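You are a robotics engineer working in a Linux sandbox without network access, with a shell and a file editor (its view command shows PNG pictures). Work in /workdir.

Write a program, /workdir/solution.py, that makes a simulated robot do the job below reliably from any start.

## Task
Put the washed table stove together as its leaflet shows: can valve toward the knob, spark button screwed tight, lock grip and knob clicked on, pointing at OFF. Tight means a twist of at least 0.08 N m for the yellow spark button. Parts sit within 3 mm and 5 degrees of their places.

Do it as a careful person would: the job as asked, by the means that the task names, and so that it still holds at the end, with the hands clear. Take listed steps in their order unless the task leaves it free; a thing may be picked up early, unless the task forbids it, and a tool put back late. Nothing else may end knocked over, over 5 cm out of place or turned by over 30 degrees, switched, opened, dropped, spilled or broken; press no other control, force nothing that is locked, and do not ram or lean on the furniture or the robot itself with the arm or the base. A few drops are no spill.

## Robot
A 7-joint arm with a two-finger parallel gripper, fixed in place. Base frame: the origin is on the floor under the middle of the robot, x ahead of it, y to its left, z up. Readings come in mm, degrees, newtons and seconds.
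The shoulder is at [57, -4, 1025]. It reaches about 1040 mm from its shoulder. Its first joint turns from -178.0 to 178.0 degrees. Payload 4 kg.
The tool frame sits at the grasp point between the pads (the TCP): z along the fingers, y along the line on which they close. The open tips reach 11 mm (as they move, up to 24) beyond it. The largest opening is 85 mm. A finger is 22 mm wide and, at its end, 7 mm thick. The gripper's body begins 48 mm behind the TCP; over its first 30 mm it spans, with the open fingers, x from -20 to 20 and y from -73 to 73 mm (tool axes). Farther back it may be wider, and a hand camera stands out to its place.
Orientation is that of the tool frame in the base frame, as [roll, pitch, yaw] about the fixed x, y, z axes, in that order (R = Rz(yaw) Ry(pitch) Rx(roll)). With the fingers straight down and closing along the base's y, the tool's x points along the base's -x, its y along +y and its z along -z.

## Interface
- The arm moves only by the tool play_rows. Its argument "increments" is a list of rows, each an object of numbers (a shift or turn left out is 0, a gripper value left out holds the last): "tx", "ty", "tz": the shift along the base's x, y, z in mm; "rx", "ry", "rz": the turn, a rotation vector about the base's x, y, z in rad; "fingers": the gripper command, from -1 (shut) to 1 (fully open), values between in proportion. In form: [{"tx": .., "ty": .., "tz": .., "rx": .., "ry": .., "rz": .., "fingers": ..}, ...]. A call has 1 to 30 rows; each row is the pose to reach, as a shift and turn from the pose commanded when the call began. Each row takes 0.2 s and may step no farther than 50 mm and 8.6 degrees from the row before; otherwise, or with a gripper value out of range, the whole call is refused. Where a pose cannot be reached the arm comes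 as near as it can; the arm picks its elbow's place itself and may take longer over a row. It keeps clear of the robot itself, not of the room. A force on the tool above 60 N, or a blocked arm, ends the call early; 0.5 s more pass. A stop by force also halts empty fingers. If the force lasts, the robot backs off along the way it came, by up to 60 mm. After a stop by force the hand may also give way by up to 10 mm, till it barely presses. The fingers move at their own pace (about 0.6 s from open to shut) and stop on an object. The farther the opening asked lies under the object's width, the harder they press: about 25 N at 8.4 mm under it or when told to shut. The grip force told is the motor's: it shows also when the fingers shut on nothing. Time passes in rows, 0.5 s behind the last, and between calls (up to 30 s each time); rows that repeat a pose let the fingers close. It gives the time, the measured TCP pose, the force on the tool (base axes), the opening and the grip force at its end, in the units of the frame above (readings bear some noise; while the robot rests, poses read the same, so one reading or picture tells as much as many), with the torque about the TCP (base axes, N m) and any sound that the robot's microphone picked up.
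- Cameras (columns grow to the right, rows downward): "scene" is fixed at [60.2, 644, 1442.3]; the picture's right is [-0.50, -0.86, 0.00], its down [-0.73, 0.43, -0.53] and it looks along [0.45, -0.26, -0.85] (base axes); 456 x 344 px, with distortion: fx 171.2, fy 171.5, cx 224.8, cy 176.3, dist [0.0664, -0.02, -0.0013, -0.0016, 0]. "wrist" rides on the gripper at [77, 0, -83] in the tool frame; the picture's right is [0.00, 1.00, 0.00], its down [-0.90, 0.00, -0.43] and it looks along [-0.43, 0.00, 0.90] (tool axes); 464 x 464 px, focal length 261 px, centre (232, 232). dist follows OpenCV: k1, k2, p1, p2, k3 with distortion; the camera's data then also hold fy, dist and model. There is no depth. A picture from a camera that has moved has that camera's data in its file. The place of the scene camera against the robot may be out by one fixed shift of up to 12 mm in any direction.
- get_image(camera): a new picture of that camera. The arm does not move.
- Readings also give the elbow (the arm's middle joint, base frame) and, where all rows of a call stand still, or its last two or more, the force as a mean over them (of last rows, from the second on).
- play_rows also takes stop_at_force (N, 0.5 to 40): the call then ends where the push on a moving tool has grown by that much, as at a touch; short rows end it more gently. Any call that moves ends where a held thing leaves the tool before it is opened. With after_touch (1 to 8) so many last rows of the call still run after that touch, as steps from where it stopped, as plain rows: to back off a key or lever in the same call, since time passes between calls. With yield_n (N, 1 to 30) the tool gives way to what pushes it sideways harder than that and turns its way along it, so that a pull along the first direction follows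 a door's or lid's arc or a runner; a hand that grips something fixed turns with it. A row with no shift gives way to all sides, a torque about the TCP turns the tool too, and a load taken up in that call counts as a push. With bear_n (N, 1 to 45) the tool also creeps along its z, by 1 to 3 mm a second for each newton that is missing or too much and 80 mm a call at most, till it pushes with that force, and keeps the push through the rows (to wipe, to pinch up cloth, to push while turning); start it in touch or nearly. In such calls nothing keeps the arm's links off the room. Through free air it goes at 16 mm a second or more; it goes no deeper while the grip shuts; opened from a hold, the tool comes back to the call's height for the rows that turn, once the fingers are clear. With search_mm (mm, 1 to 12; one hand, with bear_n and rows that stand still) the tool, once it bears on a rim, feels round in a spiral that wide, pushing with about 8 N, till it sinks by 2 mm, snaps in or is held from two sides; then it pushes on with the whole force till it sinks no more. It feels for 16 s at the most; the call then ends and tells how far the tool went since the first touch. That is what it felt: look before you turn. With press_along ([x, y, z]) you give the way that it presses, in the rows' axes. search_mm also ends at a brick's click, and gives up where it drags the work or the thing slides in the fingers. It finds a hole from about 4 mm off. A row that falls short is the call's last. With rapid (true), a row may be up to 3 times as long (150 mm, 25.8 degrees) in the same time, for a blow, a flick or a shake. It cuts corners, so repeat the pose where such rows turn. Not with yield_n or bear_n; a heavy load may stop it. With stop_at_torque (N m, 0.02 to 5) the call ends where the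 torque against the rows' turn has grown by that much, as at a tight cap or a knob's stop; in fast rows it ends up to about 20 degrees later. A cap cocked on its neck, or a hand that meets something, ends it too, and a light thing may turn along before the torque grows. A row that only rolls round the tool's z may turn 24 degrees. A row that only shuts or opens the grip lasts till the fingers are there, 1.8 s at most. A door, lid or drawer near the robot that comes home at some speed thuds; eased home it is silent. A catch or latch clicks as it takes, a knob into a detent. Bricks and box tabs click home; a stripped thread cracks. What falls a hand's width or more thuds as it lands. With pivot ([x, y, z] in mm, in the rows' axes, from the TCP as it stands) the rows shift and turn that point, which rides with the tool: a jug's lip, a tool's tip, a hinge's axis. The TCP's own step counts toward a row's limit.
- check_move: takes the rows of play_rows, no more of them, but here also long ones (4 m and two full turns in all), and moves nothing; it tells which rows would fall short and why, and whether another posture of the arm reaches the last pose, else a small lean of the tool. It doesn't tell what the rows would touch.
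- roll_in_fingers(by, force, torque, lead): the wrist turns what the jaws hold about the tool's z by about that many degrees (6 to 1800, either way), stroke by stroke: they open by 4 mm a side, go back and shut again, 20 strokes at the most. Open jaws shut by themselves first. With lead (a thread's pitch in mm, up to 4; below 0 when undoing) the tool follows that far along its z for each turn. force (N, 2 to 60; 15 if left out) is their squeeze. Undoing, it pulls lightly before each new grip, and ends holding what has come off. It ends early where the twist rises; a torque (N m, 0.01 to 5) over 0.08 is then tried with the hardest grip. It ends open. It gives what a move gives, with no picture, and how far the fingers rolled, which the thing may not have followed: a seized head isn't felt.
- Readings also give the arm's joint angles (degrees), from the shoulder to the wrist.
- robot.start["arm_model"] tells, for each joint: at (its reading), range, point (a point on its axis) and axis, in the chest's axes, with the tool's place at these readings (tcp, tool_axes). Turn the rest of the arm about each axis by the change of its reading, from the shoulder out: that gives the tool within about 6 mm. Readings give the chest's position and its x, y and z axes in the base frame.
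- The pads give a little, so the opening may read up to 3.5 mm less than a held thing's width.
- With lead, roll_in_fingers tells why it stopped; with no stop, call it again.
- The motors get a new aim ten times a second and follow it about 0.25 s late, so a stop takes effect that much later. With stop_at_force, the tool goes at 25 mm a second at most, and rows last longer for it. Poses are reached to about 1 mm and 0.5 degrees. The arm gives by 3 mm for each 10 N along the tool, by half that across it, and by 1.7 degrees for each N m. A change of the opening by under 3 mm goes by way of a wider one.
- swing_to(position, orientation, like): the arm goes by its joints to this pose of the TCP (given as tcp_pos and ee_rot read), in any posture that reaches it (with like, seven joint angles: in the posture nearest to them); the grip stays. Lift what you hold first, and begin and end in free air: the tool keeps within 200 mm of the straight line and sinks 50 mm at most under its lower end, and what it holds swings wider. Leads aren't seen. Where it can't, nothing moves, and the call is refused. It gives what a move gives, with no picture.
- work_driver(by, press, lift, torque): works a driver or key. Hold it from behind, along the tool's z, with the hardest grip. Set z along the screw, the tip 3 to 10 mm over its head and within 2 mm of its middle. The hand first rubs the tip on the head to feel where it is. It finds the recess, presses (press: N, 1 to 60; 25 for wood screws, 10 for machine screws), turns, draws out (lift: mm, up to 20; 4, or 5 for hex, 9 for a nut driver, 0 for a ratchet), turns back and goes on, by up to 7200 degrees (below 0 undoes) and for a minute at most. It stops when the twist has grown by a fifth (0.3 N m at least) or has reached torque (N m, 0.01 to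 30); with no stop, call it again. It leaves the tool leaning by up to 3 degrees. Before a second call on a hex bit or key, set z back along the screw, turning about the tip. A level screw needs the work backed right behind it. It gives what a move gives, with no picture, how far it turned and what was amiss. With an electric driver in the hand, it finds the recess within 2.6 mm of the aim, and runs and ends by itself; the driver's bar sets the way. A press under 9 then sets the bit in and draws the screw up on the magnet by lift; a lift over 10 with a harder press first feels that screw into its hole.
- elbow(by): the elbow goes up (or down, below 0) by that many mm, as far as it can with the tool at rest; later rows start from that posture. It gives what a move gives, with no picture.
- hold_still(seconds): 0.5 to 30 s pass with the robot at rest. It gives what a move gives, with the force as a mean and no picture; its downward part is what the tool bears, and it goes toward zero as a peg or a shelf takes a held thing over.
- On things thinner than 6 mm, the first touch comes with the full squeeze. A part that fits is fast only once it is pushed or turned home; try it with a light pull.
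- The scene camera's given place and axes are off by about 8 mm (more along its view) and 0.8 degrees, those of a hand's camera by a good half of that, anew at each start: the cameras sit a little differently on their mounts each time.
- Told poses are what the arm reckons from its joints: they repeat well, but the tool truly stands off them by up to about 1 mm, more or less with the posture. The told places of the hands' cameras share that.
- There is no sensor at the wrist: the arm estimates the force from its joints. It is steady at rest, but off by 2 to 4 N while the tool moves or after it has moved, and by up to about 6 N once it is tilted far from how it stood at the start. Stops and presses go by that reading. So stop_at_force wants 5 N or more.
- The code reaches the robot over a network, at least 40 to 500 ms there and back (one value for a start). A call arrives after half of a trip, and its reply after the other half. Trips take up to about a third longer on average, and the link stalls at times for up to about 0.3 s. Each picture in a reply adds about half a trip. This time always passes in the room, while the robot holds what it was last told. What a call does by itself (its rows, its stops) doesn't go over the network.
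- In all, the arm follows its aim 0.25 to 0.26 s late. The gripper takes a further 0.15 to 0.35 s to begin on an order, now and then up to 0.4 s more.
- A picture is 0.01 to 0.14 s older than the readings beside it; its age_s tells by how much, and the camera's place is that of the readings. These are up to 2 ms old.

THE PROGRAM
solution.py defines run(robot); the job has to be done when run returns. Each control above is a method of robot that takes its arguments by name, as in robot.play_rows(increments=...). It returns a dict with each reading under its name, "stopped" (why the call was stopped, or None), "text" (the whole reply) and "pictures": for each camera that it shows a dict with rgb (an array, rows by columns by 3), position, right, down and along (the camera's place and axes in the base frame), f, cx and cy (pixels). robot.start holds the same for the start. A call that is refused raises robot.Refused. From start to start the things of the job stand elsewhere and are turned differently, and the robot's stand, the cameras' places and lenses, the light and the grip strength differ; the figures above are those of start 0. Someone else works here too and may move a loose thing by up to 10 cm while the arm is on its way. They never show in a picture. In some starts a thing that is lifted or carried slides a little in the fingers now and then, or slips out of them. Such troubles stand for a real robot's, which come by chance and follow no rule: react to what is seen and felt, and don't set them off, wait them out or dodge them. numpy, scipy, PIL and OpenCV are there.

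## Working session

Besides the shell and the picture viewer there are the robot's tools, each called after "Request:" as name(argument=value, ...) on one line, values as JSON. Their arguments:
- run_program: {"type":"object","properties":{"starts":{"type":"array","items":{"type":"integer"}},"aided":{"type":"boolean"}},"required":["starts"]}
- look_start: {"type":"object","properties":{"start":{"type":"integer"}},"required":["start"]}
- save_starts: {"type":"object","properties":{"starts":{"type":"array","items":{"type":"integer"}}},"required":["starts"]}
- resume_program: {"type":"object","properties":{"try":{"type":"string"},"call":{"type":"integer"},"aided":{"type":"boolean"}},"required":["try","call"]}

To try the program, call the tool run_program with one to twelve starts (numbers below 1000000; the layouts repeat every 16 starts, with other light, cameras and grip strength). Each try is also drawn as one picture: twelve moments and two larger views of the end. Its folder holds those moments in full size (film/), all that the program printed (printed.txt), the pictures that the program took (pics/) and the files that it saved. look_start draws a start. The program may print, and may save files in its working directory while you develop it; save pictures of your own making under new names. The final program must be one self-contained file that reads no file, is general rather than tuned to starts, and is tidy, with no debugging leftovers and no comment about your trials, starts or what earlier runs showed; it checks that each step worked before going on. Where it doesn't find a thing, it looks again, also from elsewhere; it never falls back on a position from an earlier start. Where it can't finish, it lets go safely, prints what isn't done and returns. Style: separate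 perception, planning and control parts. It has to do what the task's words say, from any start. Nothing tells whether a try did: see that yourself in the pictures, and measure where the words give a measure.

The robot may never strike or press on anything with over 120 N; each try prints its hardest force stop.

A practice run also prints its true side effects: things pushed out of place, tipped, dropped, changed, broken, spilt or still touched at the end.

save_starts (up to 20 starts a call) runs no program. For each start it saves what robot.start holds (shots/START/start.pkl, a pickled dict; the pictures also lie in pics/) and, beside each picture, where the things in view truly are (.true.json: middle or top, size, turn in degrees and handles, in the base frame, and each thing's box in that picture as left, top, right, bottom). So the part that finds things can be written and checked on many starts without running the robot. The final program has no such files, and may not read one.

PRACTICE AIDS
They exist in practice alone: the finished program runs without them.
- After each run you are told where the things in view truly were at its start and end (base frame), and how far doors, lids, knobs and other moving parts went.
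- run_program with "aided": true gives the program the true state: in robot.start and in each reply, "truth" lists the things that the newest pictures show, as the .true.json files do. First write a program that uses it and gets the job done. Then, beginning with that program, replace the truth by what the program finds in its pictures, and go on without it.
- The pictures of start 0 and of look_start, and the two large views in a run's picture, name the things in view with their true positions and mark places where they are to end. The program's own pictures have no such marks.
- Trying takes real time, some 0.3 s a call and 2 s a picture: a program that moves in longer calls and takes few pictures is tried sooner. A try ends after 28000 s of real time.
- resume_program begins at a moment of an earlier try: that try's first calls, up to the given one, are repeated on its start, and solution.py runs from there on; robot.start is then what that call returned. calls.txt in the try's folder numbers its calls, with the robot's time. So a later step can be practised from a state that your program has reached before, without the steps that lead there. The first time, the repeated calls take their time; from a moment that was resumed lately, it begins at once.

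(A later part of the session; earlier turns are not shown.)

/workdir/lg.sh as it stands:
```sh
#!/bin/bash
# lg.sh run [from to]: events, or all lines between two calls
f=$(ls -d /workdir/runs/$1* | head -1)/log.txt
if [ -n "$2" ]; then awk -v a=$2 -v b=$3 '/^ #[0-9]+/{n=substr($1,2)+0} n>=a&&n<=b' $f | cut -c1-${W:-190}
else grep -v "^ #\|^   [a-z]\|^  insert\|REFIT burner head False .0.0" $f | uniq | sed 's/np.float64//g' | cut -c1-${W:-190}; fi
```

Request:
run_program(starts=[60,61,62,63,64,65,66,67,68,69,70,71], aided=true)

```text
start 60: the program did not end by itself; ended at 210 s after 117 calls; force stops 0; side effects: none; picture: runs/021_start60/film.png
truly, at the start (base frame, mm): red stove case middle [402.0, 563.0, 777.0], turned -47.0 degrees; steel drip pan middle [230.0, 789.0, 749.0], turned -47.0 degrees; grey burner head middle [44.0, 682.0, 762.0], turned -30.0 degrees; brass burner cap middle [182.0, 462.0, 748.0], turned -90.0 degrees; black wind ring middle [153.0, 618.0, 753.0], turned 43.0 degrees; pot support middle [263.0, 437.0, 764.0], turned 5.0 degrees; pot support middle [261.0, 358.0, 764.0], turned -65.0 degrees; pot support middle [481.0, 208.0, 764.0], turned 24.0 degrees; pot support middle [228.0, 510.0, 764.0], turned 144.0 degrees; grey can cradle middle [574.0, 439.0, 754.0], turned -45.0 degrees; orange gas can middle [458.0, 304.0, 805.0], turned 149.0 degrees; black can cover middle [714.0, 332.0, 762.0], turned 31.0 degrees; green battery middle [570.0, 226.0, 765.0], turned 122.0 degrees; gas knob middle [349.0, 274.0, 749.0], turned -148.0 degrees; blue lock grip middle [562.0, 309.0, 752.0], turned -130.0 degrees; yellow spark button middle [635.0, 185.0, 753.0], turned -130.0 degrees
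truly, at the end (base frame, mm): red stove case middle [402.0, 563.0, 777.0], turned -47.0 degrees; steel drip pan middle [374.0, 610.0, 807.0], turned -137.0 degrees; grey burner head middle [56.0, 676.0, 770.0], turned -95.0 degrees; black wind ring middle [153.0, 618.0, 753.0], turned 43.0 degrees; pot support middle [263.0, 437.0, 764.0], turned 5.0 degrees; pot support middle [261.0, 358.0, 764.0], turned -65.0 degrees; pot support middle [481.0, 208.0, 764.0], turned 24.0 degrees; grey can cradle middle [574.0, 439.0, 754.0], turned -45.0 degrees; orange gas can middle [458.0, 304.0, 805.0], turned 149.0 degrees; black can cover middle [714.0, 332.0, 762.0], turned 31.0 degrees; green battery middle [570.0, 226.0, 765.0], turned 122.0 degrees; gas knob middle [349.0, 274.0, 749.0], turned -148.0 degrees; blue lock grip middle [562.0, 309.0, 752.0], turned -130.0 degrees; yellow spark button middle [635.0, 185.0, 753.0], turned -130.0 degrees; drying stand middle [44.0, 682.0, 750.0], turned -30.0 degrees; bronze spindle middle [-44.0, 822.0, 785.0], turned -45.0 degrees
#43 FORCED DROP drip pan mid
#45 drip pan: it slipped out of the fingers
#93 FORCED DROP burner head start
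#95 burner head: it slipped out of the fingers

start 61: the program ran to its end; ended at 991 s after 257 calls; force stops 0; side effects: st pan on the floor; picture: runs/021_start61/film.png
truly, at the start (base frame, mm): red stove case middle [407.0, 624.0, 777.0], turned -39.0 degrees; steel drip pan middle [217.0, 847.0, 749.0], turned -53.0 degrees; grey burner head middle [35.0, 723.0, 757.0], turned 130.0 degrees; brass burner cap middle [165.0, 513.0, 748.0], turned -106.0 degrees; black wind ring middle [124.0, 662.0, 753.0], turned -44.0 degrees; pot support middle [247.0, 544.0, 764.0], turned 17.0 degrees; pot support middle [350.0, 422.0, 764.0], turned 21.0 degrees; pot support middle [269.0, 448.0, 764.0], turned -89.0 degrees; pot support middle [500.0, 217.0, 764.0], turned -85.0 degrees; grey can cradle middle [594.0, 488.0, 754.0], turned -47.0 degrees; orange gas can middle [492.0, 336.0, 805.0], turned -90.0 degrees; black can cover middle [771.0, 456.0, 762.0], turned 79.0 degrees; green battery middle [540.0, 171.0, 765.0], turned 131.0 degrees; gas knob middle [391.0, 353.0, 749.0], turned -28.0 degrees; blue lock grip middle [638.0, 314.0, 752.0], turned 124.0 degrees; yellow spark button middle [424.0, 267.0, 753.0], turned -6.0 degrees
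truly, at the end (base frame, mm): red stove case middle [407.0, 624.0, 777.0], turned -39.0 degrees; steel drip pan middle [-418.0, 115.0, 9.0], turned -152.0 degrees; grey burner head middle [35.0, 723.0, 757.0], turned 130.0 degrees; brass burner cap middle [165.0, 512.0, 748.0], turned -119.0 degrees; black wind ring middle [124.0, 662.0, 753.0], turned -44.0 degrees; pot support middle [283.0, 550.0, 746.0], turned -33.0 degrees; pot support middle [350.0, 422.0, 764.0], turned 21.0 degrees; pot support middle [269.0, 448.0, 764.0], turned -89.0 degrees; pot support middle [500.0, 217.0, 764.0], turned -85.0 degrees; grey can cradle middle [594.0, 488.0, 754.0], turned -47.0 degrees; orange gas can middle [492.0, 336.0, 805.0], turned -90.0 degrees; black can cover middle [771.0, 456.0, 762.0], turned 79.0 degrees; green battery middle [540.0, 171.0, 765.0], turned 131.0 degrees; gas knob middle [391.0, 353.0, 749.0], turned -28.0 degrees; blue lock grip middle [638.0, 314.0, 752.0], turned 124.0 degrees; yellow spark button middle [424.0, 267.0, 753.0], turned -6.0 degrees
#79 drip pan: it slipped out of the fingers
#257 FAILED the drip pan is not to be found
#257 end: cpu 298 wall 1599 rss 331

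start 62: the program ran to its end; ended at 1397 s after 636 calls; force stops 0; side effects: none; picture: runs/021_start62/film.png
truly, at the start (base frame, mm): red stove case middle [287.0, 587.0, 777.0], turned -47.0 degrees; steel drip pan middle [88.0, 806.0, 749.0], turned -112.0 degrees; grey burner head middle [-120.0, 686.0, 757.0], turned -47.0 degrees; brass burner cap middle [65.0, 492.0, 748.0], turned -56.0 degrees; black wind ring middle [24.0, 592.0, 753.0], turned 57.0 degrees; pot support middle [244.0, 362.0, 764.0], turned -167.0 degrees; pot support middle [141.0, 526.0, 764.0], turned -51.0 degrees; pot support middle [188.0, 465.0, 764.0], turned -60.0 degrees; pot support middle [432.0, 253.0, 764.0], turned 90.0 degrees; grey can cradle middle [496.0, 476.0, 754.0], turned -46.0 degrees; orange gas can middle [384.0, 356.0, 805.0], turned -56.0 degrees; black can cover middle [575.0, 331.0, 762.0], turned 161.0 degrees; green battery middle [374.0, 183.0, 765.0], turned 177.0 degrees; gas knob middle [293.0, 301.0, 749.0], turned -91.0 degrees; blue lock grip middle [457.0, 198.0, 752.0], turned 101.0 degrees; yellow spark button middle [414.0, 154.0, 753.0], turned 164.0 degrees
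truly, at the end (base frame, mm): red stove case middle [287.0, 587.0, 777.0], turned -47.0 degrees; steel drip pan middle [261.0, 634.0, 807.0], turned -137.0 degrees; grey burner head middle [260.0, 634.0, 815.0], turned -47.0 degrees; brass burner cap middle [260.0, 635.0, 834.0], turned -56.0 degrees; black wind ring middle [261.0, 634.0, 815.0], turned -52.0 degrees; pot support middle [329.0, 632.0, 826.0], turned -2.0 degrees; pot support middle [258.0, 568.0, 826.0], turned -93.0 degrees; pot support middle [194.0, 637.0, 826.0], turned 178.0 degrees; pot support middle [264.0, 702.0, 826.0], turned 88.0 degrees; black can cover middle [374.0, 541.0, 816.0], turned 133.0 degrees; gas knob middle [316.0, 450.0, 808.0], turned -47.0 degrees; blue lock grip middle [220.0, 522.0, 811.0], turned 72.0 degrees; yellow spark button middle [275.0, 491.0, 812.0], turned 165.0 degrees; stove leaflet middle [477.0, 794.0, 873.0], turned -44.0 degrees
#109 wind ring: it slipped out of the fingers
#129 wind ring: it slipped out of the fingers
#150 wind ring: it slipped out of the fingers
#220 pot support: it slipped out of the fingers
#276 FORCED DROP pot support start
#278 pot support: it slipped out of the fingers
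#359 pot support: the fingers did not get hold of it
#435 can cradle: it slipped out of the fingers
#626 end: cpu 168 wall 1916 rss 330

start 63: the program ran to its end; ended at 1439 s after 623 calls; force stops 0; side effects: none; picture: runs/021_start63/film.png
truly, at the start (base frame, mm): red stove case middle [451.0, 512.0, 777.0], turned -40.0 degrees; steel drip pan middle [261.0, 733.0, 749.0], turned 46.0 degrees; grey burner head middle [112.0, 682.0, 757.0], turned -27.0 degrees; brass burner cap middle [365.0, 301.0, 748.0], turned 13.0 degrees; black wind ring middle [174.0, 561.0, 753.0], turned 81.0 degrees; pot support middle [86.0, 508.0, 764.0], turned -50.0 degrees; pot support middle [203.0, 441.0, 764.0], turned 0.0 degrees; pot support middle [331.0, 361.0, 764.0], turned -127.0 degrees; pot support middle [497.0, 143.0, 764.0], turned -129.0 degrees; grey can cradle middle [617.0, 373.0, 754.0], turned -45.0 degrees; orange gas can middle [498.0, 259.0, 805.0], turned 31.0 degrees; black can cover middle [680.0, 235.0, 762.0], turned -159.0 degrees; green battery middle [580.0, 132.0, 765.0], turned 137.0 degrees; gas knob middle [441.0, 168.0, 749.0], turned -124.0 degrees; blue lock grip middle [590.0, 175.0, 752.0], turned 29.0 degrees; yellow spark button middle [588.0, 61.0, 753.0], turned -126.0 degrees
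truly, at the end (base frame, mm): red stove case middle [451.0, 513.0, 777.0], turned -40.0 degrees; steel drip pan middle [419.0, 556.0, 807.0], turned -41.0 degrees; grey burner head middle [419.0, 556.0, 815.0], turned 6.0 degrees; brass burner cap middle [419.0, 556.0, 834.0], turned 160.0 degrees; black wind ring middle [418.0, 556.0, 815.0], turned -47.0 degrees; pot support middle [352.0, 551.0, 826.0], turned -176.0 degrees; pot support middle [424.0, 488.0, 826.0], turned -86.0 degrees; pot support middle [485.0, 560.0, 826.0], turned 4.0 degrees; pot support middle [414.0, 623.0, 826.0], turned 93.0 degrees; black can cover middle [542.0, 477.0, 816.0], turned 139.0 degrees; gas knob middle [496.0, 380.0, 808.0], turned -40.0 degrees; blue lock grip middle [392.0, 440.0, 811.0], turned -61.0 degrees; yellow spark button middle [450.0, 416.0, 812.0], turned -127.0 degrees; stove leaflet middle [572.0, 771.0, 873.0], turned -38.0 degrees; stained membrane filter middle [739.0, 117.0, 816.0], turned -45.0 degrees
#35 drip pan: it is not where it was
#57 FORCED DROP drip pan start
#59 drip pan: it slipped out of the fingers
#168 FORCED DROP wind ring start
#170 wind ring: it slipped out of the fingers
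#327 FORCED DROP pot support mid
#329 pot support: it slipped out of the fingers
#619 end: cpu 175 wall 2145 rss 331

start 64: the program ran to its end; ended at 1946 s after 607 calls; force stops 0; side effects: none; picture: runs/021_start64/film.png
truly, at the start (base frame, mm): red stove case middle [446.0, 595.0, 777.0], turned -48.0 degrees; steel drip pan middle [260.0, 789.0, 749.0], turned -39.0 degrees; grey burner head middle [73.0, 751.0, 757.0], turned 56.0 degrees; brass burner cap middle [216.0, 549.0, 748.0], turned -147.0 degrees; black wind ring middle [161.0, 624.0, 753.0], turned -45.0 degrees; pot support middle [115.0, 555.0, 764.0], turned 137.0 degrees; pot support middle [412.0, 385.0, 764.0], turned 33.0 degrees; pot support middle [262.0, 479.0, 764.0], turned -30.0 degrees; pot support middle [398.0, 287.0, 764.0], turned -142.0 degrees; grey can cradle middle [625.0, 462.0, 754.0], turned -49.0 degrees; orange gas can middle [475.0, 329.0, 805.0], turned -149.0 degrees; black can cover middle [774.0, 379.0, 762.0], turned 92.0 degrees; green battery middle [301.0, 382.0, 765.0], turned 35.0 degrees; gas knob middle [438.0, 211.0, 749.0], turned 173.0 degrees; blue lock grip middle [611.0, 258.0, 752.0], turned -21.0 degrees; yellow spark button middle [536.0, 402.0, 753.0], turned -59.0 degrees
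truly, at the end (base frame, mm): red stove case middle [446.0, 595.0, 777.0], turned -48.0 degrees; steel drip pan middle [419.0, 642.0, 807.0], turned -48.0 degrees; grey burner head middle [420.0, 642.0, 815.0], turned -35.0 degrees; brass burner cap middle [419.0, 642.0, 834.0], turned 139.0 degrees; black wind ring middle [418.0, 643.0, 815.0], turned 45.0 degrees; pot support middle [487.0, 639.0, 826.0], turned -3.0 degrees; pot support middle [352.0, 646.0, 826.0], turned 177.0 degrees; pot support middle [423.0, 710.0, 826.0], turned 87.0 degrees; grey can cradle middle [625.0, 462.0, 754.0], turned -49.0 degrees; orange gas can middle [484.0, 333.0, 805.0], turned -149.0 degrees; black can cover middle [774.0, 379.0, 762.0], turned 92.0 degrees; blue lock grip middle [611.0, 258.0, 752.0], turned -21.0 degrees; yellow spark button middle [536.0, 402.0, 753.0], turned -59.0 degrees; drying stand middle [112.0, 706.0, 750.0], turned -49.0 degrees; stove leaflet middle [696.0, 765.0, 873.0], turned -51.0 degrees; red handwheel middle [76.0, 935.0, 749.0], turned -45.0 degrees
#43 FORCED DROP drip pan mid
#45 drip pan: it slipped out of the fingers
#251 FORCED DROP pot support start
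#253 pot support: it slipped out of the fingers
#359 pot support: the fingers did not get hold of it
#409 pot support: the fingers did not get hold of it
#470 pot support: it is not where it was
#607 EXC  pot support RuntimeError: limit
#607 end: cpu 1576 wall 4204 rss 331

start 65: the program ran to its end; ended at 1041 s after 545 calls; force stops 0; side effects: none; picture: runs/021_start65/film.png
truly, at the start (base frame, mm): red stove case middle [320.0, 587.0, 777.0], turned -44.0 degrees; steel drip pan middle [102.0, 811.0, 749.0], turned -44.0 degrees; grey burner head middle [-46.0, 756.0, 757.0], turned -1.0 degrees; brass burner cap middle [98.0, 509.0, 748.0], turned 43.0 degrees; black wind ring middle [2.0, 607.0, 753.0], turned -48.0 degrees; pot support middle [-136.0, 647.0, 764.0], turned -33.0 degrees; pot support middle [370.0, 286.0, 764.0], turned 84.0 degrees; pot support middle [319.0, 352.0, 764.0], turned -83.0 degrees; pot support middle [197.0, 416.0, 764.0], turned 116.0 degrees; grey can cradle middle [566.0, 463.0, 754.0], turned 137.0 degrees; orange gas can middle [483.0, 317.0, 805.0], turned -44.0 degrees; black can cover middle [673.0, 304.0, 762.0], turned -40.0 degrees; green battery middle [488.0, 167.0, 765.0], turned -118.0 degrees; gas knob middle [325.0, 229.0, 749.0], turned 122.0 degrees; blue lock grip middle [414.0, 141.0, 752.0], turned 173.0 degrees; yellow spark button middle [428.0, 260.0, 753.0], turned 178.0 degrees
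truly, at the end (base frame, mm): red stove case middle [320.0, 587.0, 777.0], turned -44.0 degrees; steel drip pan middle [290.0, 633.0, 807.0], turned -134.0 degrees; grey burner head middle [291.0, 632.0, 815.0], turned -88.0 degrees; brass burner cap middle [291.0, 632.0, 834.0], turned 101.0 degrees; black wind ring middle [290.0, 632.0, 815.0], turned -138.0 degrees; pot support middle [292.0, 566.0, 826.0], turned -89.0 degrees; pot support middle [223.0, 632.0, 826.0], turned -179.0 degrees; pot support middle [289.0, 700.0, 826.0], turned 92.0 degrees; pot support middle [357.0, 635.0, 826.0], turned 1.0 degrees; black can cover middle [408.0, 547.0, 817.0], turned -44.0 degrees; gas knob middle [357.0, 452.0, 808.0], turned -45.0 degrees; blue lock grip middle [257.0, 518.0, 811.0], turned 172.0 degrees; yellow spark button middle [313.0, 491.0, 812.0], turned 180.0 degrees; stove leaflet middle [485.0, 797.0, 873.0], turned -52.0 degrees
#208 FORCED DROP pot support mid
#210 pot support: it slipped out of the fingers
#380 FORCED DROP can cover end
#382 can cover: it slipped out of the fingers
#541 end: cpu 102 wall 1513 rss 331

start 66: the program ran to its end; ended at 1302 s after 682 calls; force stops 0; side effects: none; picture: runs/021_start66/film.png
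truly, at the start (base frame, mm): red stove case middle [341.0, 558.0, 777.0], turned -48.0 degrees; steel drip pan middle [166.0, 752.0, 749.0], turned -49.0 degrees; grey burner head middle [-78.0, 651.0, 757.0], turned 98.0 degrees; brass burner cap middle [196.0, 465.0, 748.0], turned -31.0 degrees; black wind ring middle [30.0, 566.0, 753.0], turned -176.0 degrees; pot support middle [218.0, 360.0, 764.0], turned -126.0 degrees; pot support middle [154.0, 532.0, 764.0], turned 165.0 degrees; pot support middle [288.0, 364.0, 764.0], turned -160.0 degrees; pot support middle [325.0, 254.0, 764.0], turned 53.0 degrees; grey can cradle middle [509.0, 413.0, 754.0], turned -53.0 degrees; orange gas can middle [430.0, 282.0, 805.0], turned -103.0 degrees; black can cover middle [704.0, 389.0, 762.0], turned -77.0 degrees; green battery middle [484.0, 119.0, 765.0], turned 98.0 degrees; gas knob middle [392.0, 185.0, 749.0], turned 52.0 degrees; blue lock grip middle [506.0, 155.0, 752.0], turned -152.0 degrees; yellow spark button middle [422.0, 127.0, 753.0], turned 123.0 degrees
truly, at the end (base frame, mm): red stove case middle [341.0, 558.0, 777.0], turned -48.0 degrees; steel drip pan middle [315.0, 606.0, 807.0], turned 42.0 degrees; grey burner head middle [315.0, 605.0, 815.0], turned 100.0 degrees; brass burner cap middle [315.0, 606.0, 834.0], turned -26.0 degrees; black wind ring middle [315.0, 605.0, 815.0], turned -11.0 degrees; pot support middle [319.0, 673.0, 826.0], turned 87.0 degrees; pot support middle [312.0, 538.0, 826.0], turned -94.0 degrees; pot support middle [382.0, 602.0, 826.0], turned -3.0 degrees; pot support middle [248.0, 609.0, 826.0], turned 176.0 degrees; black can cover middle [425.0, 511.0, 816.0], turned -48.0 degrees; gas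 knob middle [367.0, 421.0, 808.0], turned -48.0 degrees; blue lock grip middle [272.0, 495.0, 811.0], turned 118.0 degrees; yellow spark button middle [326.0, 463.0, 812.0], turned 120.0 degrees; stove leaflet middle [540.0, 726.0, 873.0], turned -52.0 degrees
#95 FORCED DROP burner cap mid
#97 burner cap: it slipped out of the fingers
#147 FORCED DROP pot support start
#149 pot support: it slipped out of the fingers
#386 FORCED DROP can cover end
#388 can cover: it slipped out of the fingers
#409 FORCED DROP can cover start
#411 can cover: it slipped out of the fingers
#477 FORCED DROP spark button start
#479 spark button: it slipped out of the fingers
#623 FORCED DROP gas knob mid
#625 gas knob: it slipped out of the fingers
#668 end: cpu 137 wall 1838 rss 345

start 67: the program ran to its end; ended at 857 s after 514 calls; force stops 0; side effects: none; picture: runs/021_start67/film.png
truly, at the start (base frame, mm): red stove case middle [450.0, 584.0, 777.0], turned -44.0 degrees; steel drip pan middle [316.0, 839.0, 749.0], turned 130.0 degrees; grey burner head middle [45.0, 672.0, 757.0], turned 50.0 degrees; brass burner cap middle [245.0, 522.0, 748.0], turned -15.0 degrees; black wind ring middle [220.0, 681.0, 753.0], turned -65.0 degrees; pot support middle [212.0, 462.0, 764.0], turned -61.0 degrees; pot support middle [128.0, 557.0, 764.0], turned -78.0 degrees; pot support middle [382.0, 385.0, 764.0], turned 150.0 degrees; pot support middle [469.0, 336.0, 764.0], turned -134.0 degrees; grey can cradle middle [642.0, 423.0, 754.0], turned -44.0 degrees; orange gas can middle [550.0, 319.0, 805.0], turned 79.0 degrees; black can cover middle [764.0, 359.0, 762.0], turned -60.0 degrees; green battery middle [416.0, 250.0, 765.0], turned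 20.0 degrees; gas knob middle [474.0, 266.0, 749.0], turned -130.0 degrees; blue lock grip middle [638.0, 230.0, 752.0], turned -90.0 degrees; yellow spark button middle [494.0, 191.0, 753.0], turned -61.0 degrees
truly, at the end (base frame, mm): red stove case middle [450.0, 584.0, 777.0], turned -44.0 degrees; steel drip pan middle [421.0, 630.0, 807.0], turned 136.0 degrees; grey burner head middle [421.0, 630.0, 815.0], turned -74.0 degrees; brass burner cap middle [421.0, 630.0, 834.0], turned -138.0 degrees; black wind ring middle [420.0, 630.0, 815.0], turned -19.0 degrees; pot support middle [488.0, 631.0, 826.0], turned 1.0 degrees; pot support middle [422.0, 563.0, 826.0], turned -89.0 degrees; pot support middle [419.0, 698.0, 826.0], turned 91.0 degrees; pot support middle [354.0, 630.0, 826.0], turned -179.0 degrees; black can cover middle [538.0, 541.0, 816.0], turned -44.0 degrees; gas knob middle [485.0, 449.0, 808.0], turned -45.0 degrees; blue lock grip middle [386.0, 516.0, 811.0], turned 180.0 degrees; yellow spark button middle [442.0, 488.0, 812.0], turned -61.0 degrees; stove leaflet middle [681.0, 730.0, 873.0], turned -53.0 degrees
#261 can cradle: it is not where it was
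#514 end: cpu 69 wall 1258 rss 330

start 68: the program ran to its end; ended at 1153 s after 651 calls; force stops 0; side effects: none; picture: runs/021_start68/film.png
truly, at the start (base frame, mm): red stove case middle [504.0, 512.0, 777.0], turned -48.0 degrees; steel drip pan middle [320.0, 712.0, 749.0], turned -46.0 degrees; grey burner head middle [150.0, 617.0, 762.0], turned 123.0 degrees; brass burner cap middle [189.0, 498.0, 748.0], turned -114.0 degrees; black wind ring middle [240.0, 578.0, 753.0], turned -45.0 degrees; pot support middle [341.0, 458.0, 764.0], turned 168.0 degrees; pot support middle [408.0, 340.0, 764.0], turned -155.0 degrees; pot support middle [290.0, 410.0, 764.0], turned -15.0 degrees; pot support middle [702.0, 115.0, 764.0], turned -34.0 degrees; grey can cradle middle [661.0, 361.0, 754.0], turned -52.0 degrees; orange gas can middle [499.0, 253.0, 805.0], turned 31.0 degrees; black can cover middle [778.0, 299.0, 762.0], turned -48.0 degrees; green battery middle [660.0, 224.0, 765.0], turned 51.0 degrees; gas knob middle [614.0, 118.0, 749.0], turned -115.0 degrees; blue lock grip middle [748.0, 148.0, 752.0], turned -120.0 degrees; yellow spark button middle [574.0, 184.0, 753.0], turned 134.0 degrees
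truly, at the end (base frame, mm): red stove case middle [504.0, 512.0, 777.0], turned -48.0 degrees; steel drip pan middle [479.0, 559.0, 807.0], turned 42.0 degrees; grey burner head middle [478.0, 559.0, 815.0], turned 18.0 degrees; brass burner cap middle [479.0, 560.0, 834.0], turned -88.0 degrees; black wind ring middle [479.0, 559.0, 815.0], turned 165.0 degrees; pot support middle [547.0, 556.0, 826.0], turned -2.0 degrees; pot support middle [476.0, 493.0, 826.0], turned -93.0 degrees; pot support middle [482.0, 627.0, 826.0], turned 88.0 degrees; pot support middle [413.0, 563.0, 826.0], turned 177.0 degrees; black can cover middle [589.0, 465.0, 816.0], turned -48.0 degrees; gas knob middle [531.0, 375.0, 808.0], turned -48.0 degrees; blue lock grip middle [437.0, 448.0, 811.0], turned 156.0 degrees; yellow spark button middle [491.0, 416.0, 812.0], turned 134.0 degrees; stove leaflet middle [672.0, 730.0, 873.0], turned -47.0 degrees
#96 burner cap: it slipped out of the fingers
#218 pot support: it slipped out of the fingers
#268 FORCED DROP pot support start
#270 pot support: it slipped out of the fingers
#326 FORCED DROP pot support end
#328 pot support: it slipped out of the fingers
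#404 can cradle: it slipped out of the fingers
#449 FORCED DROP gas can end
#451 gas can: it slipped out of the fingers
#471 FORCED DROP can cover start
#473 can cover: it slipped out of the fingers
#647 end: cpu 135 wall 1728 rss 310

start 69: the program ran to its end; ended at 976 s after 501 calls; force stops 0; side effects: none; picture: runs/021_start69/film.png
truly, at the start (base frame, mm): red stove case middle [500.0, 500.0, 777.0], turned -45.0 degrees; steel drip pan middle [324.0, 724.0, 749.0], turned -42.0 degrees; grey burner head middle [132.0, 665.0, 757.0], turned 50.0 degrees; brass burner cap middle [306.0, 429.0, 748.0], turned 56.0 degrees; black wind ring middle [214.0, 542.0, 753.0], turned -45.0 degrees; pot support middle [387.0, 399.0, 764.0], turned 140.0 degrees; pot support middle [279.0, 603.0, 764.0], turned 144.0 degrees; pot support middle [368.0, 356.0, 764.0], turned -54.0 degrees; pot support middle [725.0, 156.0, 764.0], turned -150.0 degrees; grey can cradle middle [691.0, 320.0, 754.0], turned -35.0 degrees; orange gas can middle [599.0, 238.0, 805.0], turned 42.0 degrees; black can cover middle [890.0, 374.0, 762.0], turned -86.0 degrees; green battery middle [485.0, 299.0, 765.0], turned -76.0 degrees; gas knob middle [588.0, 151.0, 749.0], turned -51.0 degrees; blue lock grip middle [649.0, 186.0, 752.0], turned -24.0 degrees; yellow spark button middle [640.0, 120.0, 753.0], turned -51.0 degrees
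truly, at the end (base frame, mm): red stove case middle [500.0, 500.0, 777.0], turned -45.0 degrees; steel drip pan middle [472.0, 547.0, 807.0], turned -45.0 degrees; grey burner head middle [471.0, 546.0, 815.0], turned 111.0 degrees; brass burner cap middle [472.0, 547.0, 834.0], turned 101.0 degrees; black wind ring middle [471.0, 547.0, 815.0], turned 60.0 degrees; pot support middle [405.0, 548.0, 826.0], turned 180.0 degrees; pot support middle [471.0, 615.0, 826.0], turned 90.0 degrees; pot support middle [539.0, 547.0, 826.0], turned 0.0 degrees; pot support middle [472.0, 480.0, 826.0], turned -90.0 degrees; black can cover middle [587.0, 458.0, 816.0], turned -45.0 degrees; gas knob middle [534.0, 364.0, 808.0], turned -45.0 degrees; blue lock grip middle [435.0, 433.0, 811.0], turned -114.0 degrees; yellow spark button middle [491.0, 404.0, 812.0], turned -51.0 degrees; stove leaflet middle [679.0, 714.0, 873.0], turned -42.0 degrees; stained membrane filter middle [810.0, 117.0, 816.0], turned -45.0 degrees
#90 FORCED DROP burner cap end
#92 burner cap: it slipped out of the fingers
#169 FORCED DROP pot support start
#171 pot support: it slipped out of the fingers
#331 can cover: it is not where it was
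#378 FORCED DROP battery start
#380 battery: it slipped out of the fingers
#501 end: cpu 112 wall 1456 rss 370

start 70: the program ran to its end; ended at 2001 s after 770 calls; force stops 0; side effects: st support2 is still touched; picture: runs/021_start70/film.png
truly, at the start (base frame, mm): red stove case middle [281.0, 534.0, 777.0], turned -44.0 degrees; steel drip pan middle [72.0, 750.0, 749.0], turned 31.0 degrees; grey burner head middle [-83.0, 598.0, 757.0], turned 168.0 degrees; brass burner cap middle [178.0, 373.0, 748.0], turned -171.0 degrees; black wind ring middle [74.0, 429.0, 753.0], turned -141.0 degrees; pot support middle [139.0, 320.0, 764.0], turned -48.0 degrees; pot support middle [231.0, 244.0, 764.0], turned 137.0 degrees; pot support middle [509.0, 172.0, 764.0], turned -175.0 degrees; pot support middle [415.0, 137.0, 764.0], turned -76.0 degrees; grey can cradle middle [491.0, 373.0, 754.0], turned -44.0 degrees; orange gas can middle [376.0, 246.0, 805.0], turned -45.0 degrees; black can cover middle [607.0, 264.0, 762.0], turned -43.0 degrees; green battery middle [268.0, 255.0, 765.0], turned -146.0 degrees; gas knob middle [315.0, 189.0, 749.0], turned -177.0 degrees; blue lock grip middle [459.0, 270.0, 752.0], turned 162.0 degrees; yellow spark button middle [421.0, 54.0, 753.0], turned 77.0 degrees
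truly, at the end (base frame, mm): red stove case middle [281.0, 534.0, 777.0], turned -44.0 degrees; steel drip pan middle [251.0, 579.0, 807.0], turned -44.0 degrees; grey burner head middle [251.0, 580.0, 815.0], turned 167.0 degrees; brass burner cap middle [251.0, 580.0, 834.0], turned -172.0 degrees; black wind ring middle [240.0, 580.0, 819.0], turned 132.0 degrees; pot support middle [38.0, 456.0, 764.0], turned 121.0 degrees; pot support middle [6.0, 555.0, 746.0], turned 0.0 degrees; pot support middle [318.0, 580.0, 827.0], turned 1.0 degrees; pot support middle [250.0, 647.0, 826.0], turned 91.0 degrees; grey can cradle middle [491.0, 373.0, 754.0], turned -44.0 degrees; orange gas can middle [376.0, 246.0, 805.0], turned -45.0 degrees; black can cover middle [607.0, 264.0, 762.0], turned -43.0 degrees; gas knob middle [315.0, 189.0, 749.0], turned -177.0 degrees; blue lock grip middle [459.0, 270.0, 752.0], turned 162.0 degrees; yellow spark button middle [421.0, 54.0, 753.0], turned 77.0 degrees; stove leaflet middle [568.0, 601.0, 873.0], turned -51.0 degrees
#198 FORCED DROP pot support start
#200 pot support: it slipped out of the fingers
#247 FORCED DROP pot support end
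#249 pot support: it slipped out of the fingers
#278 pot support: the fingers did not get hold of it
#302 pot support: the fingers did not get hold of it
#415 wind ring: it is not where it was
#474 wind ring: it has slid in the fingers
#517 FORCED DROP wind ring end
#519 wind ring: it slipped out of the fingers
#553 wind ring: it is not where it was
#633 wind ring: it is not where it was
#678 FAILED the wind ring could not be fitted
#725 FORCED DROP pot support mid
#727 pot support: it slipped out of the fingers
#764 EXC  pot support RuntimeError: limit
#764 end: cpu 1545 wall 4204 rss 331

start 71: the program ran to its end; ended at 912 s after 428 calls; force stops 0; side effects: none; picture: runs/021_start71/film.png
truly, at the start (base frame, mm): red stove case middle [365.0, 571.0, 777.0], turned -48.0 degrees; steel drip pan middle [185.0, 804.0, 749.0], turned -51.0 degrees; grey burner head middle [37.0, 720.0, 762.0], turned -116.0 degrees; brass burner cap middle [140.0, 547.0, 748.0], turned 55.0 degrees; black wind ring middle [60.0, 601.0, 753.0], turned -50.0 degrees; pot support middle [91.0, 493.0, 764.0], turned 151.0 degrees; pot support middle [221.0, 459.0, 764.0], turned -59.0 degrees; pot support middle [358.0, 272.0, 764.0], turned -146.0 degrees; pot support middle [202.0, 379.0, 764.0], turned 137.0 degrees; grey can cradle middle [540.0, 393.0, 754.0], turned -42.0 degrees; orange gas can middle [421.0, 338.0, 805.0], turned -129.0 degrees; black can cover middle [709.0, 331.0, 762.0], turned 13.0 degrees; green battery middle [566.0, 302.0, 765.0], turned -180.0 degrees; gas knob middle [344.0, 359.0, 749.0], turned 47.0 degrees; blue lock grip middle [553.0, 205.0, 752.0], turned -61.0 degrees; yellow spark button middle [496.0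, 290.0, 753.0], turned 35.0 degrees
truly, at the end (base frame, mm): red stove case middle [365.0, 571.0, 777.0], turned -48.0 degrees; steel drip pan middle [338.0, 618.0, 807.0], turned -138.0 degrees; grey burner head middle [340.0, 619.0, 815.0], turned -114.0 degrees; brass burner cap middle [341.0, 619.0, 834.0], turned 56.0 degrees; black wind ring middle [337.0, 619.0, 815.0], turned 116.0 degrees; pot support middle [341.0, 686.0, 826.0], turned 87.0 degrees; pot support middle [404.0, 615.0, 826.0], turned -3.0 degrees; pot support middle [334.0, 552.0, 826.0], turned -93.0 degrees; pot support middle [270.0, 622.0, 826.0], turned 176.0 degrees; black can cover middle [450.0, 523.0, 816.0], turned -48.0 degrees; gas knob middle [392.0, 433.0, 808.0], turned -48.0 degrees; blue lock grip middle [297.0, 507.0, 811.0], turned -152.0 degrees; yellow spark button middle [351.0, 475.0, 812.0], turned 36.0 degrees; stove leaflet middle [616.0, 684.0, 873.0], turned -45.0 degrees
#161 FORCED DROP pot support end
#163 pot support: it slipped out of the fingers
#428 end: cpu 143 wall 1382 rss 330
```

```bash
cd /workdir; ls runs/021_start60; tail -5 runs/021_start60/printed.txt; W=200 ./lg.sh 021_start60 90 120 | tail -32; echo; W=200 ./lg.sh 021_start61 28 82 | grep -v "pic$"
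```

```text
calls.txt
film
film.png
log.txt
pics
printed.txt
solution.py
#43 FORCED DROP drip pan mid
#45 drip pan: it slipped out of the fingers
#93 FORCED DROP burner head start
#95 burner head: it slipped out of the fingers
 #94 play_3 t=162 z=803.2 F=[-0.4  1.6 -0.1] w=62.3/0.1 q3=-7 q7=48  
 #95 play_3 t=163 z=804.7 F=[-1.   2.9  2.3] w=0.0/25.2 q3=-7 q7=48  
burner head: it slipped out of the fingers
  LET_GO #95
 #96 play_3 t=165 z=803.5 F=[ 0.   1.7 -1.5] w=58.3/0.0 q3=-7 q7=48  
 #97 play_4 t=167 z=818.5 F=[-1.1  2.1 -0.6] w=58.3/0.1 q3=-7 q7=48  
 #98 play_5 t=169 z=905.0 F=[ 2.7 -0.9 -1.1] w=58.3/0.0 q3=-5 q7=47  
  REVIEW #98
 #99 play_12 t=172 z=939.4 F=[-2.7  1.9 -1.8] w=85.3/0.1 q3=21 q7=-15  
 #100 swing t=174 z=939.4 F=[-1.4  0.7  1.1] w=85.3/0.0 q3=0 q7=-23  
 #101 pic
 #102 play_6 t=176 z=952.5 F=[0.8 1.2 0.5] w=85.3/0.1 q3=-14 q7=-10  
 #103 pic
 #104 play_6 t=178 z=938.2 F=[ 2.5  1.7 -0.5] w=85.3/0.0 q3=-29 q7=11  
 #105 swing t=180 z=938.8 F=[ 0.8  0.7 -1.7] w=85.3/0.0 q3=-16 q7=17  
 #106 swing t=181 z=937.9 F=[ 0.9 -0.8 -0.8] w=85.3/0.0 q3=-2 q7=23  
 #107 pic
   refit stove case True [0.74, 1.0] [-0.1, -0.5, 0.0, 0.0, 0.0, 0.2] err [-0.4, 0.4, 2.0] tilt 0.0/0
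   RECOVER burner head 0.62 4s seats 1 [(0.62, 80), (0.62, 80), (0.62, 80), (0.61, 80), (0.41, 124), (0.4, 50)] at [-318.7, -175.3, 31.1] err [-0.4, -0.2, 0.2] tilt 80.5/81
 #108 play_10 t=188 z=916.9 F=[ 0.6  2.1 -0.8] w=85.3/0.1 q3=23 q7=-12  
 #109 swing t=190 z=916.8 F=[-1.3  0.8 -1.8] w=85.3/0.0 q3=-0 q7=-21  
 #110 pic
 #111 play_6 t=192 z=898.2 F=[-0.8  0.7 -0.4] w=85.3/0.1 q3=-14 q7=-10  
 #112 pic
 #113 play_6 t=194 z=916.4 F=[-1.1  0.6 -2. ] w=85.3/0.1 q3=-28 q7=9  
 #114 swing t=196 z=916.6 F=[-1.   1.3 -2.4] w=85.3/0.0 q3=-14 q7=15  
 #115 swing t=198 z=916.3 F=[ 0.9 -0.5 -1.1] w=85.3/0.0 q3=-2 q7=20  
 #116 pic
   RECOVER burner head 0.59 8s seats 1 [(0.59, 80), (0.59, 80), (0.59, 80), (0.58, 80), (0.58, 80), (0.58, 80)] at [-318.7, -175.3, 31.2] err [-0.3, -0.2, 0.3] tilt 80.4/81
   refit wind ring True [0.77, 1.0] [0.3, -0.3, 0.0, 0.0, 0.0, 0.0] err [-0.4, 0.4, -0.9] tilt 0.0/0
   refit burner head True [0.74, 1.0] [-0.0, 0.0, -0.1, 0.1, 0.0, -0.0] err [-0.4, -0.2, 0.3] tilt 80.4/81
PLAN #116 burner head 0s cost 0.3 grip 0.2 w53.5/71.5 lean 61>20 tilt 80>0 drop 0  [-318.7, -175.3, 31.2]

 #28 play_5 t=48 z=1000.5 F=[-0.5 -1.4 -0.9] w=85.2/0.1 q3=-23 q7=-13  
 #30 play_8 t=50 z=1000.6 F=[ 0.2 -1.  -0.3] w=85.2/0.0 q3=-18 q7=-6  
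MOUNT [ 1.2  1.5  6.3 -0.1 -0.4 -0.4] case [407.5 623.8 738.5   0.    0.  -39. ] bias [-0.34, 0.43, -0.15] lost []
PLAN #31 drip pan 0s cost 1.4 grip 0.6 w79/85 lean 30>30 tilt 0>0 drop 0  [-288.3, 53.5, 8.9]
 #32 play_5 t=58 z=898.3 F=[-0.5 -0.2  0.1] w=85.2/0.0 q3=-18 q7=-1  
   refit drip pan True [0.8, 1.0] [0.9, -1.1, 0.0, 0.0, 0.0, 0.1] err [1.6, -0.4, -1.6] tilt 0.0/0
 #34 play_6 t=61 z=784.2 F=[-0.6 -0.8 -0.8] w=85.2/0.0 q3=-16 q7=-3  
   refit drip pan True [0.84, 1.0] [0.4, -0.1, 0.0, 0.0, 0.0, -0.0] err [1.9, -0.2, -1.6] tilt 0.0/0
 #36 play_2 t=63 z=776.4 F=[-0.5  0.2  0.6] w=85.2/0.0 q3=-17 q7=-2  
 #37 play_5 t=65 z=758.2 F=[ 0.6 -0.4  0.5] w=85.2/0.0 q3=-16 q7=-2  
 #38 play_3 t=67 z=760.6 F=[ 0.  -0.4  2.8] w=77.2/33.5 q3=-16 q7=-2  
   refit drip pan True [0.83, 1.0] [1.2, 1.1, 0.0, 0.0, -0.1, -0.1] err [2.3, -0.7, -1.6] tilt 0.1/0
 #40 play_4 t=68 z=773.1 F=[ 1.4 -0.7 -2.3] w=77.2/33.5 q3=-16 q7=-2  
 #41 play_2 t=69 z=785.2 F=[ 0.7 -0.6 -1.8] w=77.2/33.5 q3=-16 q7=-2  
 #42 play_17 t=73 z=850.1 F=[ 0.4 -0.3 -1.2] w=77.2/33.3 q3=13 q7=-78  
   held n=404 0.82/0.82 [0.0, -0.0, -0.0] 0.3deg over seat [-0.3, -0.7, 31.6] err [1.3, -0.9, -2.0] tilt 0.2/0
   REFIT stove case False [0.45, 0.82] [0.6, -0.1, 0.0, 0.0, 0.0, -0.1] err [0.5, -0.2, 1.4] tilt 0.0/0
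 #44 play_4 t=75 z=865.3 F=[ 0.  -0.3 -3.2] w=77.2/33.8 q3=13 q7=-77  
 #45 play_2 t=76 z=864.2 F=[ 0.  -0.1 -2.9] w=77.2/33.4 q3=13 q7=-77  
  FIND_STOVE_AGAIN #45
 #47 play_12 t=79 z=975.1 F=[ 0.2  0.3 -2.7] w=77.2/33.4 q3=14 q7=-87  
   held n=404 0.79/0.79 [0.0, -0.0, -0.0] 0.1deg over seat [-210.6, -0.3, 156.6] err [1.0, 0.5, -2.0] tilt 0.3/0
 #49 play_8 t=82 z=974.0 F=[-0.2 -0.3 -3.2] w=77.2/33.8 q3=3 q7=-102  
   held n=404 0.82/0.83 [0.0, -0.0, -0.0] 0.0deg over seat [-210.1, -140.6, 155.5] err [0.5, 0.2, -2.1] tilt 0.6/1
 #51 play_6 t=85 z=974.1 F=[-0.5  0.3 -3.2] w=77.2/34.0 q3=3 q7=-91  
   held n=404 0.83/0.84 [-0.0, -0.0, -0.0] 0.0deg over seat [-140.5, -70.3, 155.7] err [0.2, 0.4, -2.0] tilt 0.4/1
   refit stove case True [0.55, 1.0] [-1.6, -1.9, 0.0, 0.0, 0.0, 0.3] err [-1.9, -0.7, 1.4] tilt 0.0/0
 #53 play_10 t=88 z=849.3 F=[ 0.6  0.5 -2.2] w=77.2/33.5 q3=4 q7=-81  
   held n=404 0.83/0.83 [-0.0, 0.0, 0.0] 0.0deg over seat [-0.1, -0.3, 30.8] err [0.9, -1.2, -1.9] tilt 0.0/0
   REFIT stove case False [0.38, 1.0] [0.6, 0.2, 0.0, 0.0, 0.0, -0.0] err [-1.9, -0.7, 1.4] tilt 0.0/0
 #55 play_2 t=89 z=846.7 F=[ 0.  -0.6 -2.2] w=77.2/33.9 q3=4 q7=-81  
   held n=404 0.83/0.83 [-0.0, 0.0, -0.0] 0.0deg over seat [0.6, 0.4, 28.2] err [0.6, -0.5, -2.4] tilt 0.0/0
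   REFIT stove case False [0.32, 1.0] [0.5, 0.2, 0.0, 0.0, 0.0, -0.0] err [-1.9, -0.7, 1.4] tilt 0.0/0
 #57 play_2 t=91 z=838.0 F=[ 0.1 -1.1 -3.1] w=77.2/33.6 q3=4 q7=-82  
 #58 play_15 t=93 z=832.6 F=[-0.4 -1.2 -0.6] w=77.2/33.9 q3=4 q7=-82 stopped in row 10: the force on the tool changed by as much as was ask 
   SLID n=404 0.51/0.75 [-0.1, 0.0, -0.3] 4.0deg over seat [-0.5, 0.6, 14.7] err [0.5, -0.3, -1.9] tilt 4.2/4
 #60 play_4 t=95 z=838.1 F=[ 0.4 -1.2 -2.6] w=77.2/33.7 q3=1 q7=-78  
 #61 play_15 t=98 z=832.8 F=[ 0.7 -0.4 -2.3] w=77.2/33.6 q3=2 q7=-78 stopped in row 10: the force on the tool changed by as much as was ask 
   SLID n=404 0.49/0.73 [-0.0, -0.0, -0.3] 4.1deg over seat [-1.8, 0.8, 14.6] err [1.2, -0.1, -2.1] tilt 4.3/4
 #63 play_4 t=100 z=838.6 F=[-0.3 -0.9 -1.8] w=77.2/33.7 q3=-1 q7=-74  
 #64 play_16 t=104 z=821.7 F=[-0.3 -0.6  0.3] w=77.2/33.5 q3=-1 q7=-75 stopped in row 16: the force on the tool changed by as much as was ask 
   SLID n=404 0.57/0.70 [0.0, 0.0, 0.0] 1.4deg over seat [1.8, 0.8, 4.0] err [0.9, -1.1, -1.6] tilt 1.6/2
 #66 play_6 t=106 z=837.0 F=[ 0.5 -0.5 -3.1] w=77.2/33.5 q3=0 q7=-76  
 #67 play_15 t=109 z=821.1 F=[-0.5 -2.   3.4] w=77.2/33.4 q3=0 q7=-76  
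   held n=404 0.66/0.71 [-0.1, -0.0, 0.0] 0.5deg over seat [1.3, 0.4, 3.0] err [0.3, -0.5, -1.6] tilt 1.4/2
 #69 play_6 t=112 z=834.1 F=[ 0.3  0.  -1.6] w=77.2/34.0 q3=1 q7=-76  
 #70 play_13 t=114 z=832.4 F=[ 0.4 -0.1 -0.9] w=77.2/33.4 q3=1 q7=-76 stopped in row 7: the force on the tool changed by as much as was aske 
   SLID n=404 0.49/0.71 [-0.0, -0.0, -0.2] 4.2deg over seat [-1.4, 1.0, 14.7] err [0.7, -0.9, -1.9] tilt 4.2/4
  INSERT drip pan False 14 calls
 #72 play_4 t=115 z=847.0 F=[ 0.7  0.  -2.9] w=77.2/33.7 q3=0 q7=-75  
 #73 play_2 t=116 z=858.1 F=[ 0.6 -0.4 -2.1] w=77.2/34.1 q3=0 q7=-75  
  FIND_STOVE_AGAIN #73
 #75 play_9 t=119 z=967.9 F=[-1.3 -0.7 -3. ] w=77.2/33.6 q3=1 q7=-81  
   held n=404 0.76/0.76 [-0.0, -0.0, 0.0] 0.0deg over seat [-141.4, 0.5, 150.1] err [0.6, -0.4, -1.5] tilt 4.2/4
 #77 play_11 t=122 z=968.1 F=[-0.7  0.5 -2.9] w=77.2/33.4 q3=3 q7=-82  
   held n=404 0.76/0.76 [0.0, -0.0, -0.0] 0.0deg over seat [-72.1, -209.8, 150.3] err [-0.1, 0.3, -1.3] tilt 4.4/4
 #79 play_10 t=125 z=969.6 F=[1.1 1.2 0. ] w=37.2/3.3 q3=1 q7=-92 stopped in row 10: the held thing left the tool; the commanded pose is 
drip pan: it slipped out of the fingers
  LET_GO #79
 #80 play_3 t=128 z=969.3 F=[ 0.8  1.2 -0.2] w=84.8/0.1 q3=1 q7=-92  {'heard': 'thud'}
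 #81 play_4 t=129 z=984.9 F=[ 1.   0.  -0.4] w=84.8/0.0 q3=1 q7=-91  
 #82 play_2 t=130 z=984.2 F=[ 1.   0.4 -0.6] w=84.8/0.1 q3=1 q7=-91  
  REVIEW #82
```

```bash
cd /workdir/tmp; cut -c1-330 mc11.txt | grep -v "^OK" ; cut -c1-330 mc12.txt | grep -v "^OK"; grep -c ^OK mc11.txt mc12.txt; tail -n1 mc11.txt; tail -n1 mc12.txt
```

```text
BAD mc/fall11_3.pkl 57 battery 228s  cost 8.4 grip 1.5 w14/32 lean 50>42 tilt 180>90 drop 3 TO TABLE [308.1, -253.1, 24.8]>[330.0, -125. | NONE
BAD mc/fall11_74.pkl 55 lock grip 15s NONE
BAD mc/fall11_124.pkl 48 wind ring 255s pot support cost 1.0 grip 0.0 w11.5/29.5 lean 0>0 tilt 0>0 drop 0 TO TABLE [-194.1, -271.9, 24.0]>[6 | pot support cost 1.0 grip 0.0 w11.5/29.5 lean 0>0 tilt 0>0 drop 0 TO TABLE [-38.7, -214.5, 24.0]>[30 | NONE
128 [(('battery', False, 2), 1), (('battery', True, 1), 10), (('battery', True, 2), 5), (('burner cap', True, 1), 5), (('burner cap', True, 2), 2), (('burner head', True, 1), 4), (('burner head', True, 2), 1), (('burner head', True, 3), 1), (('can cover', True, 1), 13), (('can cover', True, 2), 1), (('can cradle', True, 1), 4), 
BAD mc/fall12_1.pkl 59 spark button 13s NONE
BAD mc/fall12_6.pkl 59 battery 189s NONE
121 [(('battery', False, 1), 1), (('battery', True, 1), 12), (('battery', True, 2), 9), (('burner cap', True, 1), 1), (('burner cap', True, 2), 4), (('burner head', True, 1), 9), (('burner head', True, 2), 3), (('burner head', True, 3), 1), (('gas knob', True, 1), 10), (('gas knob', True, 2), 7), (('gas knob', True, 3), 16), (('
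mc11.txt:30
mc12.txt:41
128 [(('battery', False, 2), 1), (('battery', True, 1), 10), (('battery', True, 2), 5), (('burner cap', True, 1), 5), (('burner cap', True, 2), 2), (('burner head', True, 1), 4), (('burner head', True, 2), 1), (('burner head', True, 3), 1), (('can cover', True, 1), 13), (('can cover', True, 2), 1), (('can cradle', True, 1), 4), (('drip pan', True, 1), 2), (('gas can', True, 1), 8), (('gas knob', True, 1), 4), (('gas knob', True, 2), 4), (('gas knob', True, 3), 7), (('lock grip', False, 1), 1), (('lock grip', True, 1), 4), (('lock grip', True, 2), 13), (('lock grip', True, 3), 1), (('pot support', True, 1), 3), (('pot support', True, 2), 1), (('pot support', True, 3), 2), (('spark button', True, 1), 9), (('spark button', True, 2), 6), (('spark button', True, 3), 8), (('spark button', True, 4), 1), (('wind ring', False, 3), 1), (('wind ring', True, 1), 6)]
121 [(('battery', False, 1), 1), (('battery', True, 1), 12), (('battery', True, 2), 9), (('burner cap', True, 1), 1), (('burner cap', True, 2), 4), (('burner head', True, 1), 9), (('burner head', True, 2), 3), (('burner head', True, 3), 1), (('gas knob', True, 1), 10), (('gas knob', True, 2), 7), (('gas knob', True, 3), 16), (('lock grip', True, 1), 7), (('lock grip', True, 2), 18), (('lock grip', True, 3), 2), (('spark button', False, 1), 1), (('spark button', True, 1), 5), (('spark button', True, 2), 4), (('spark button', True, 3), 11)]
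```

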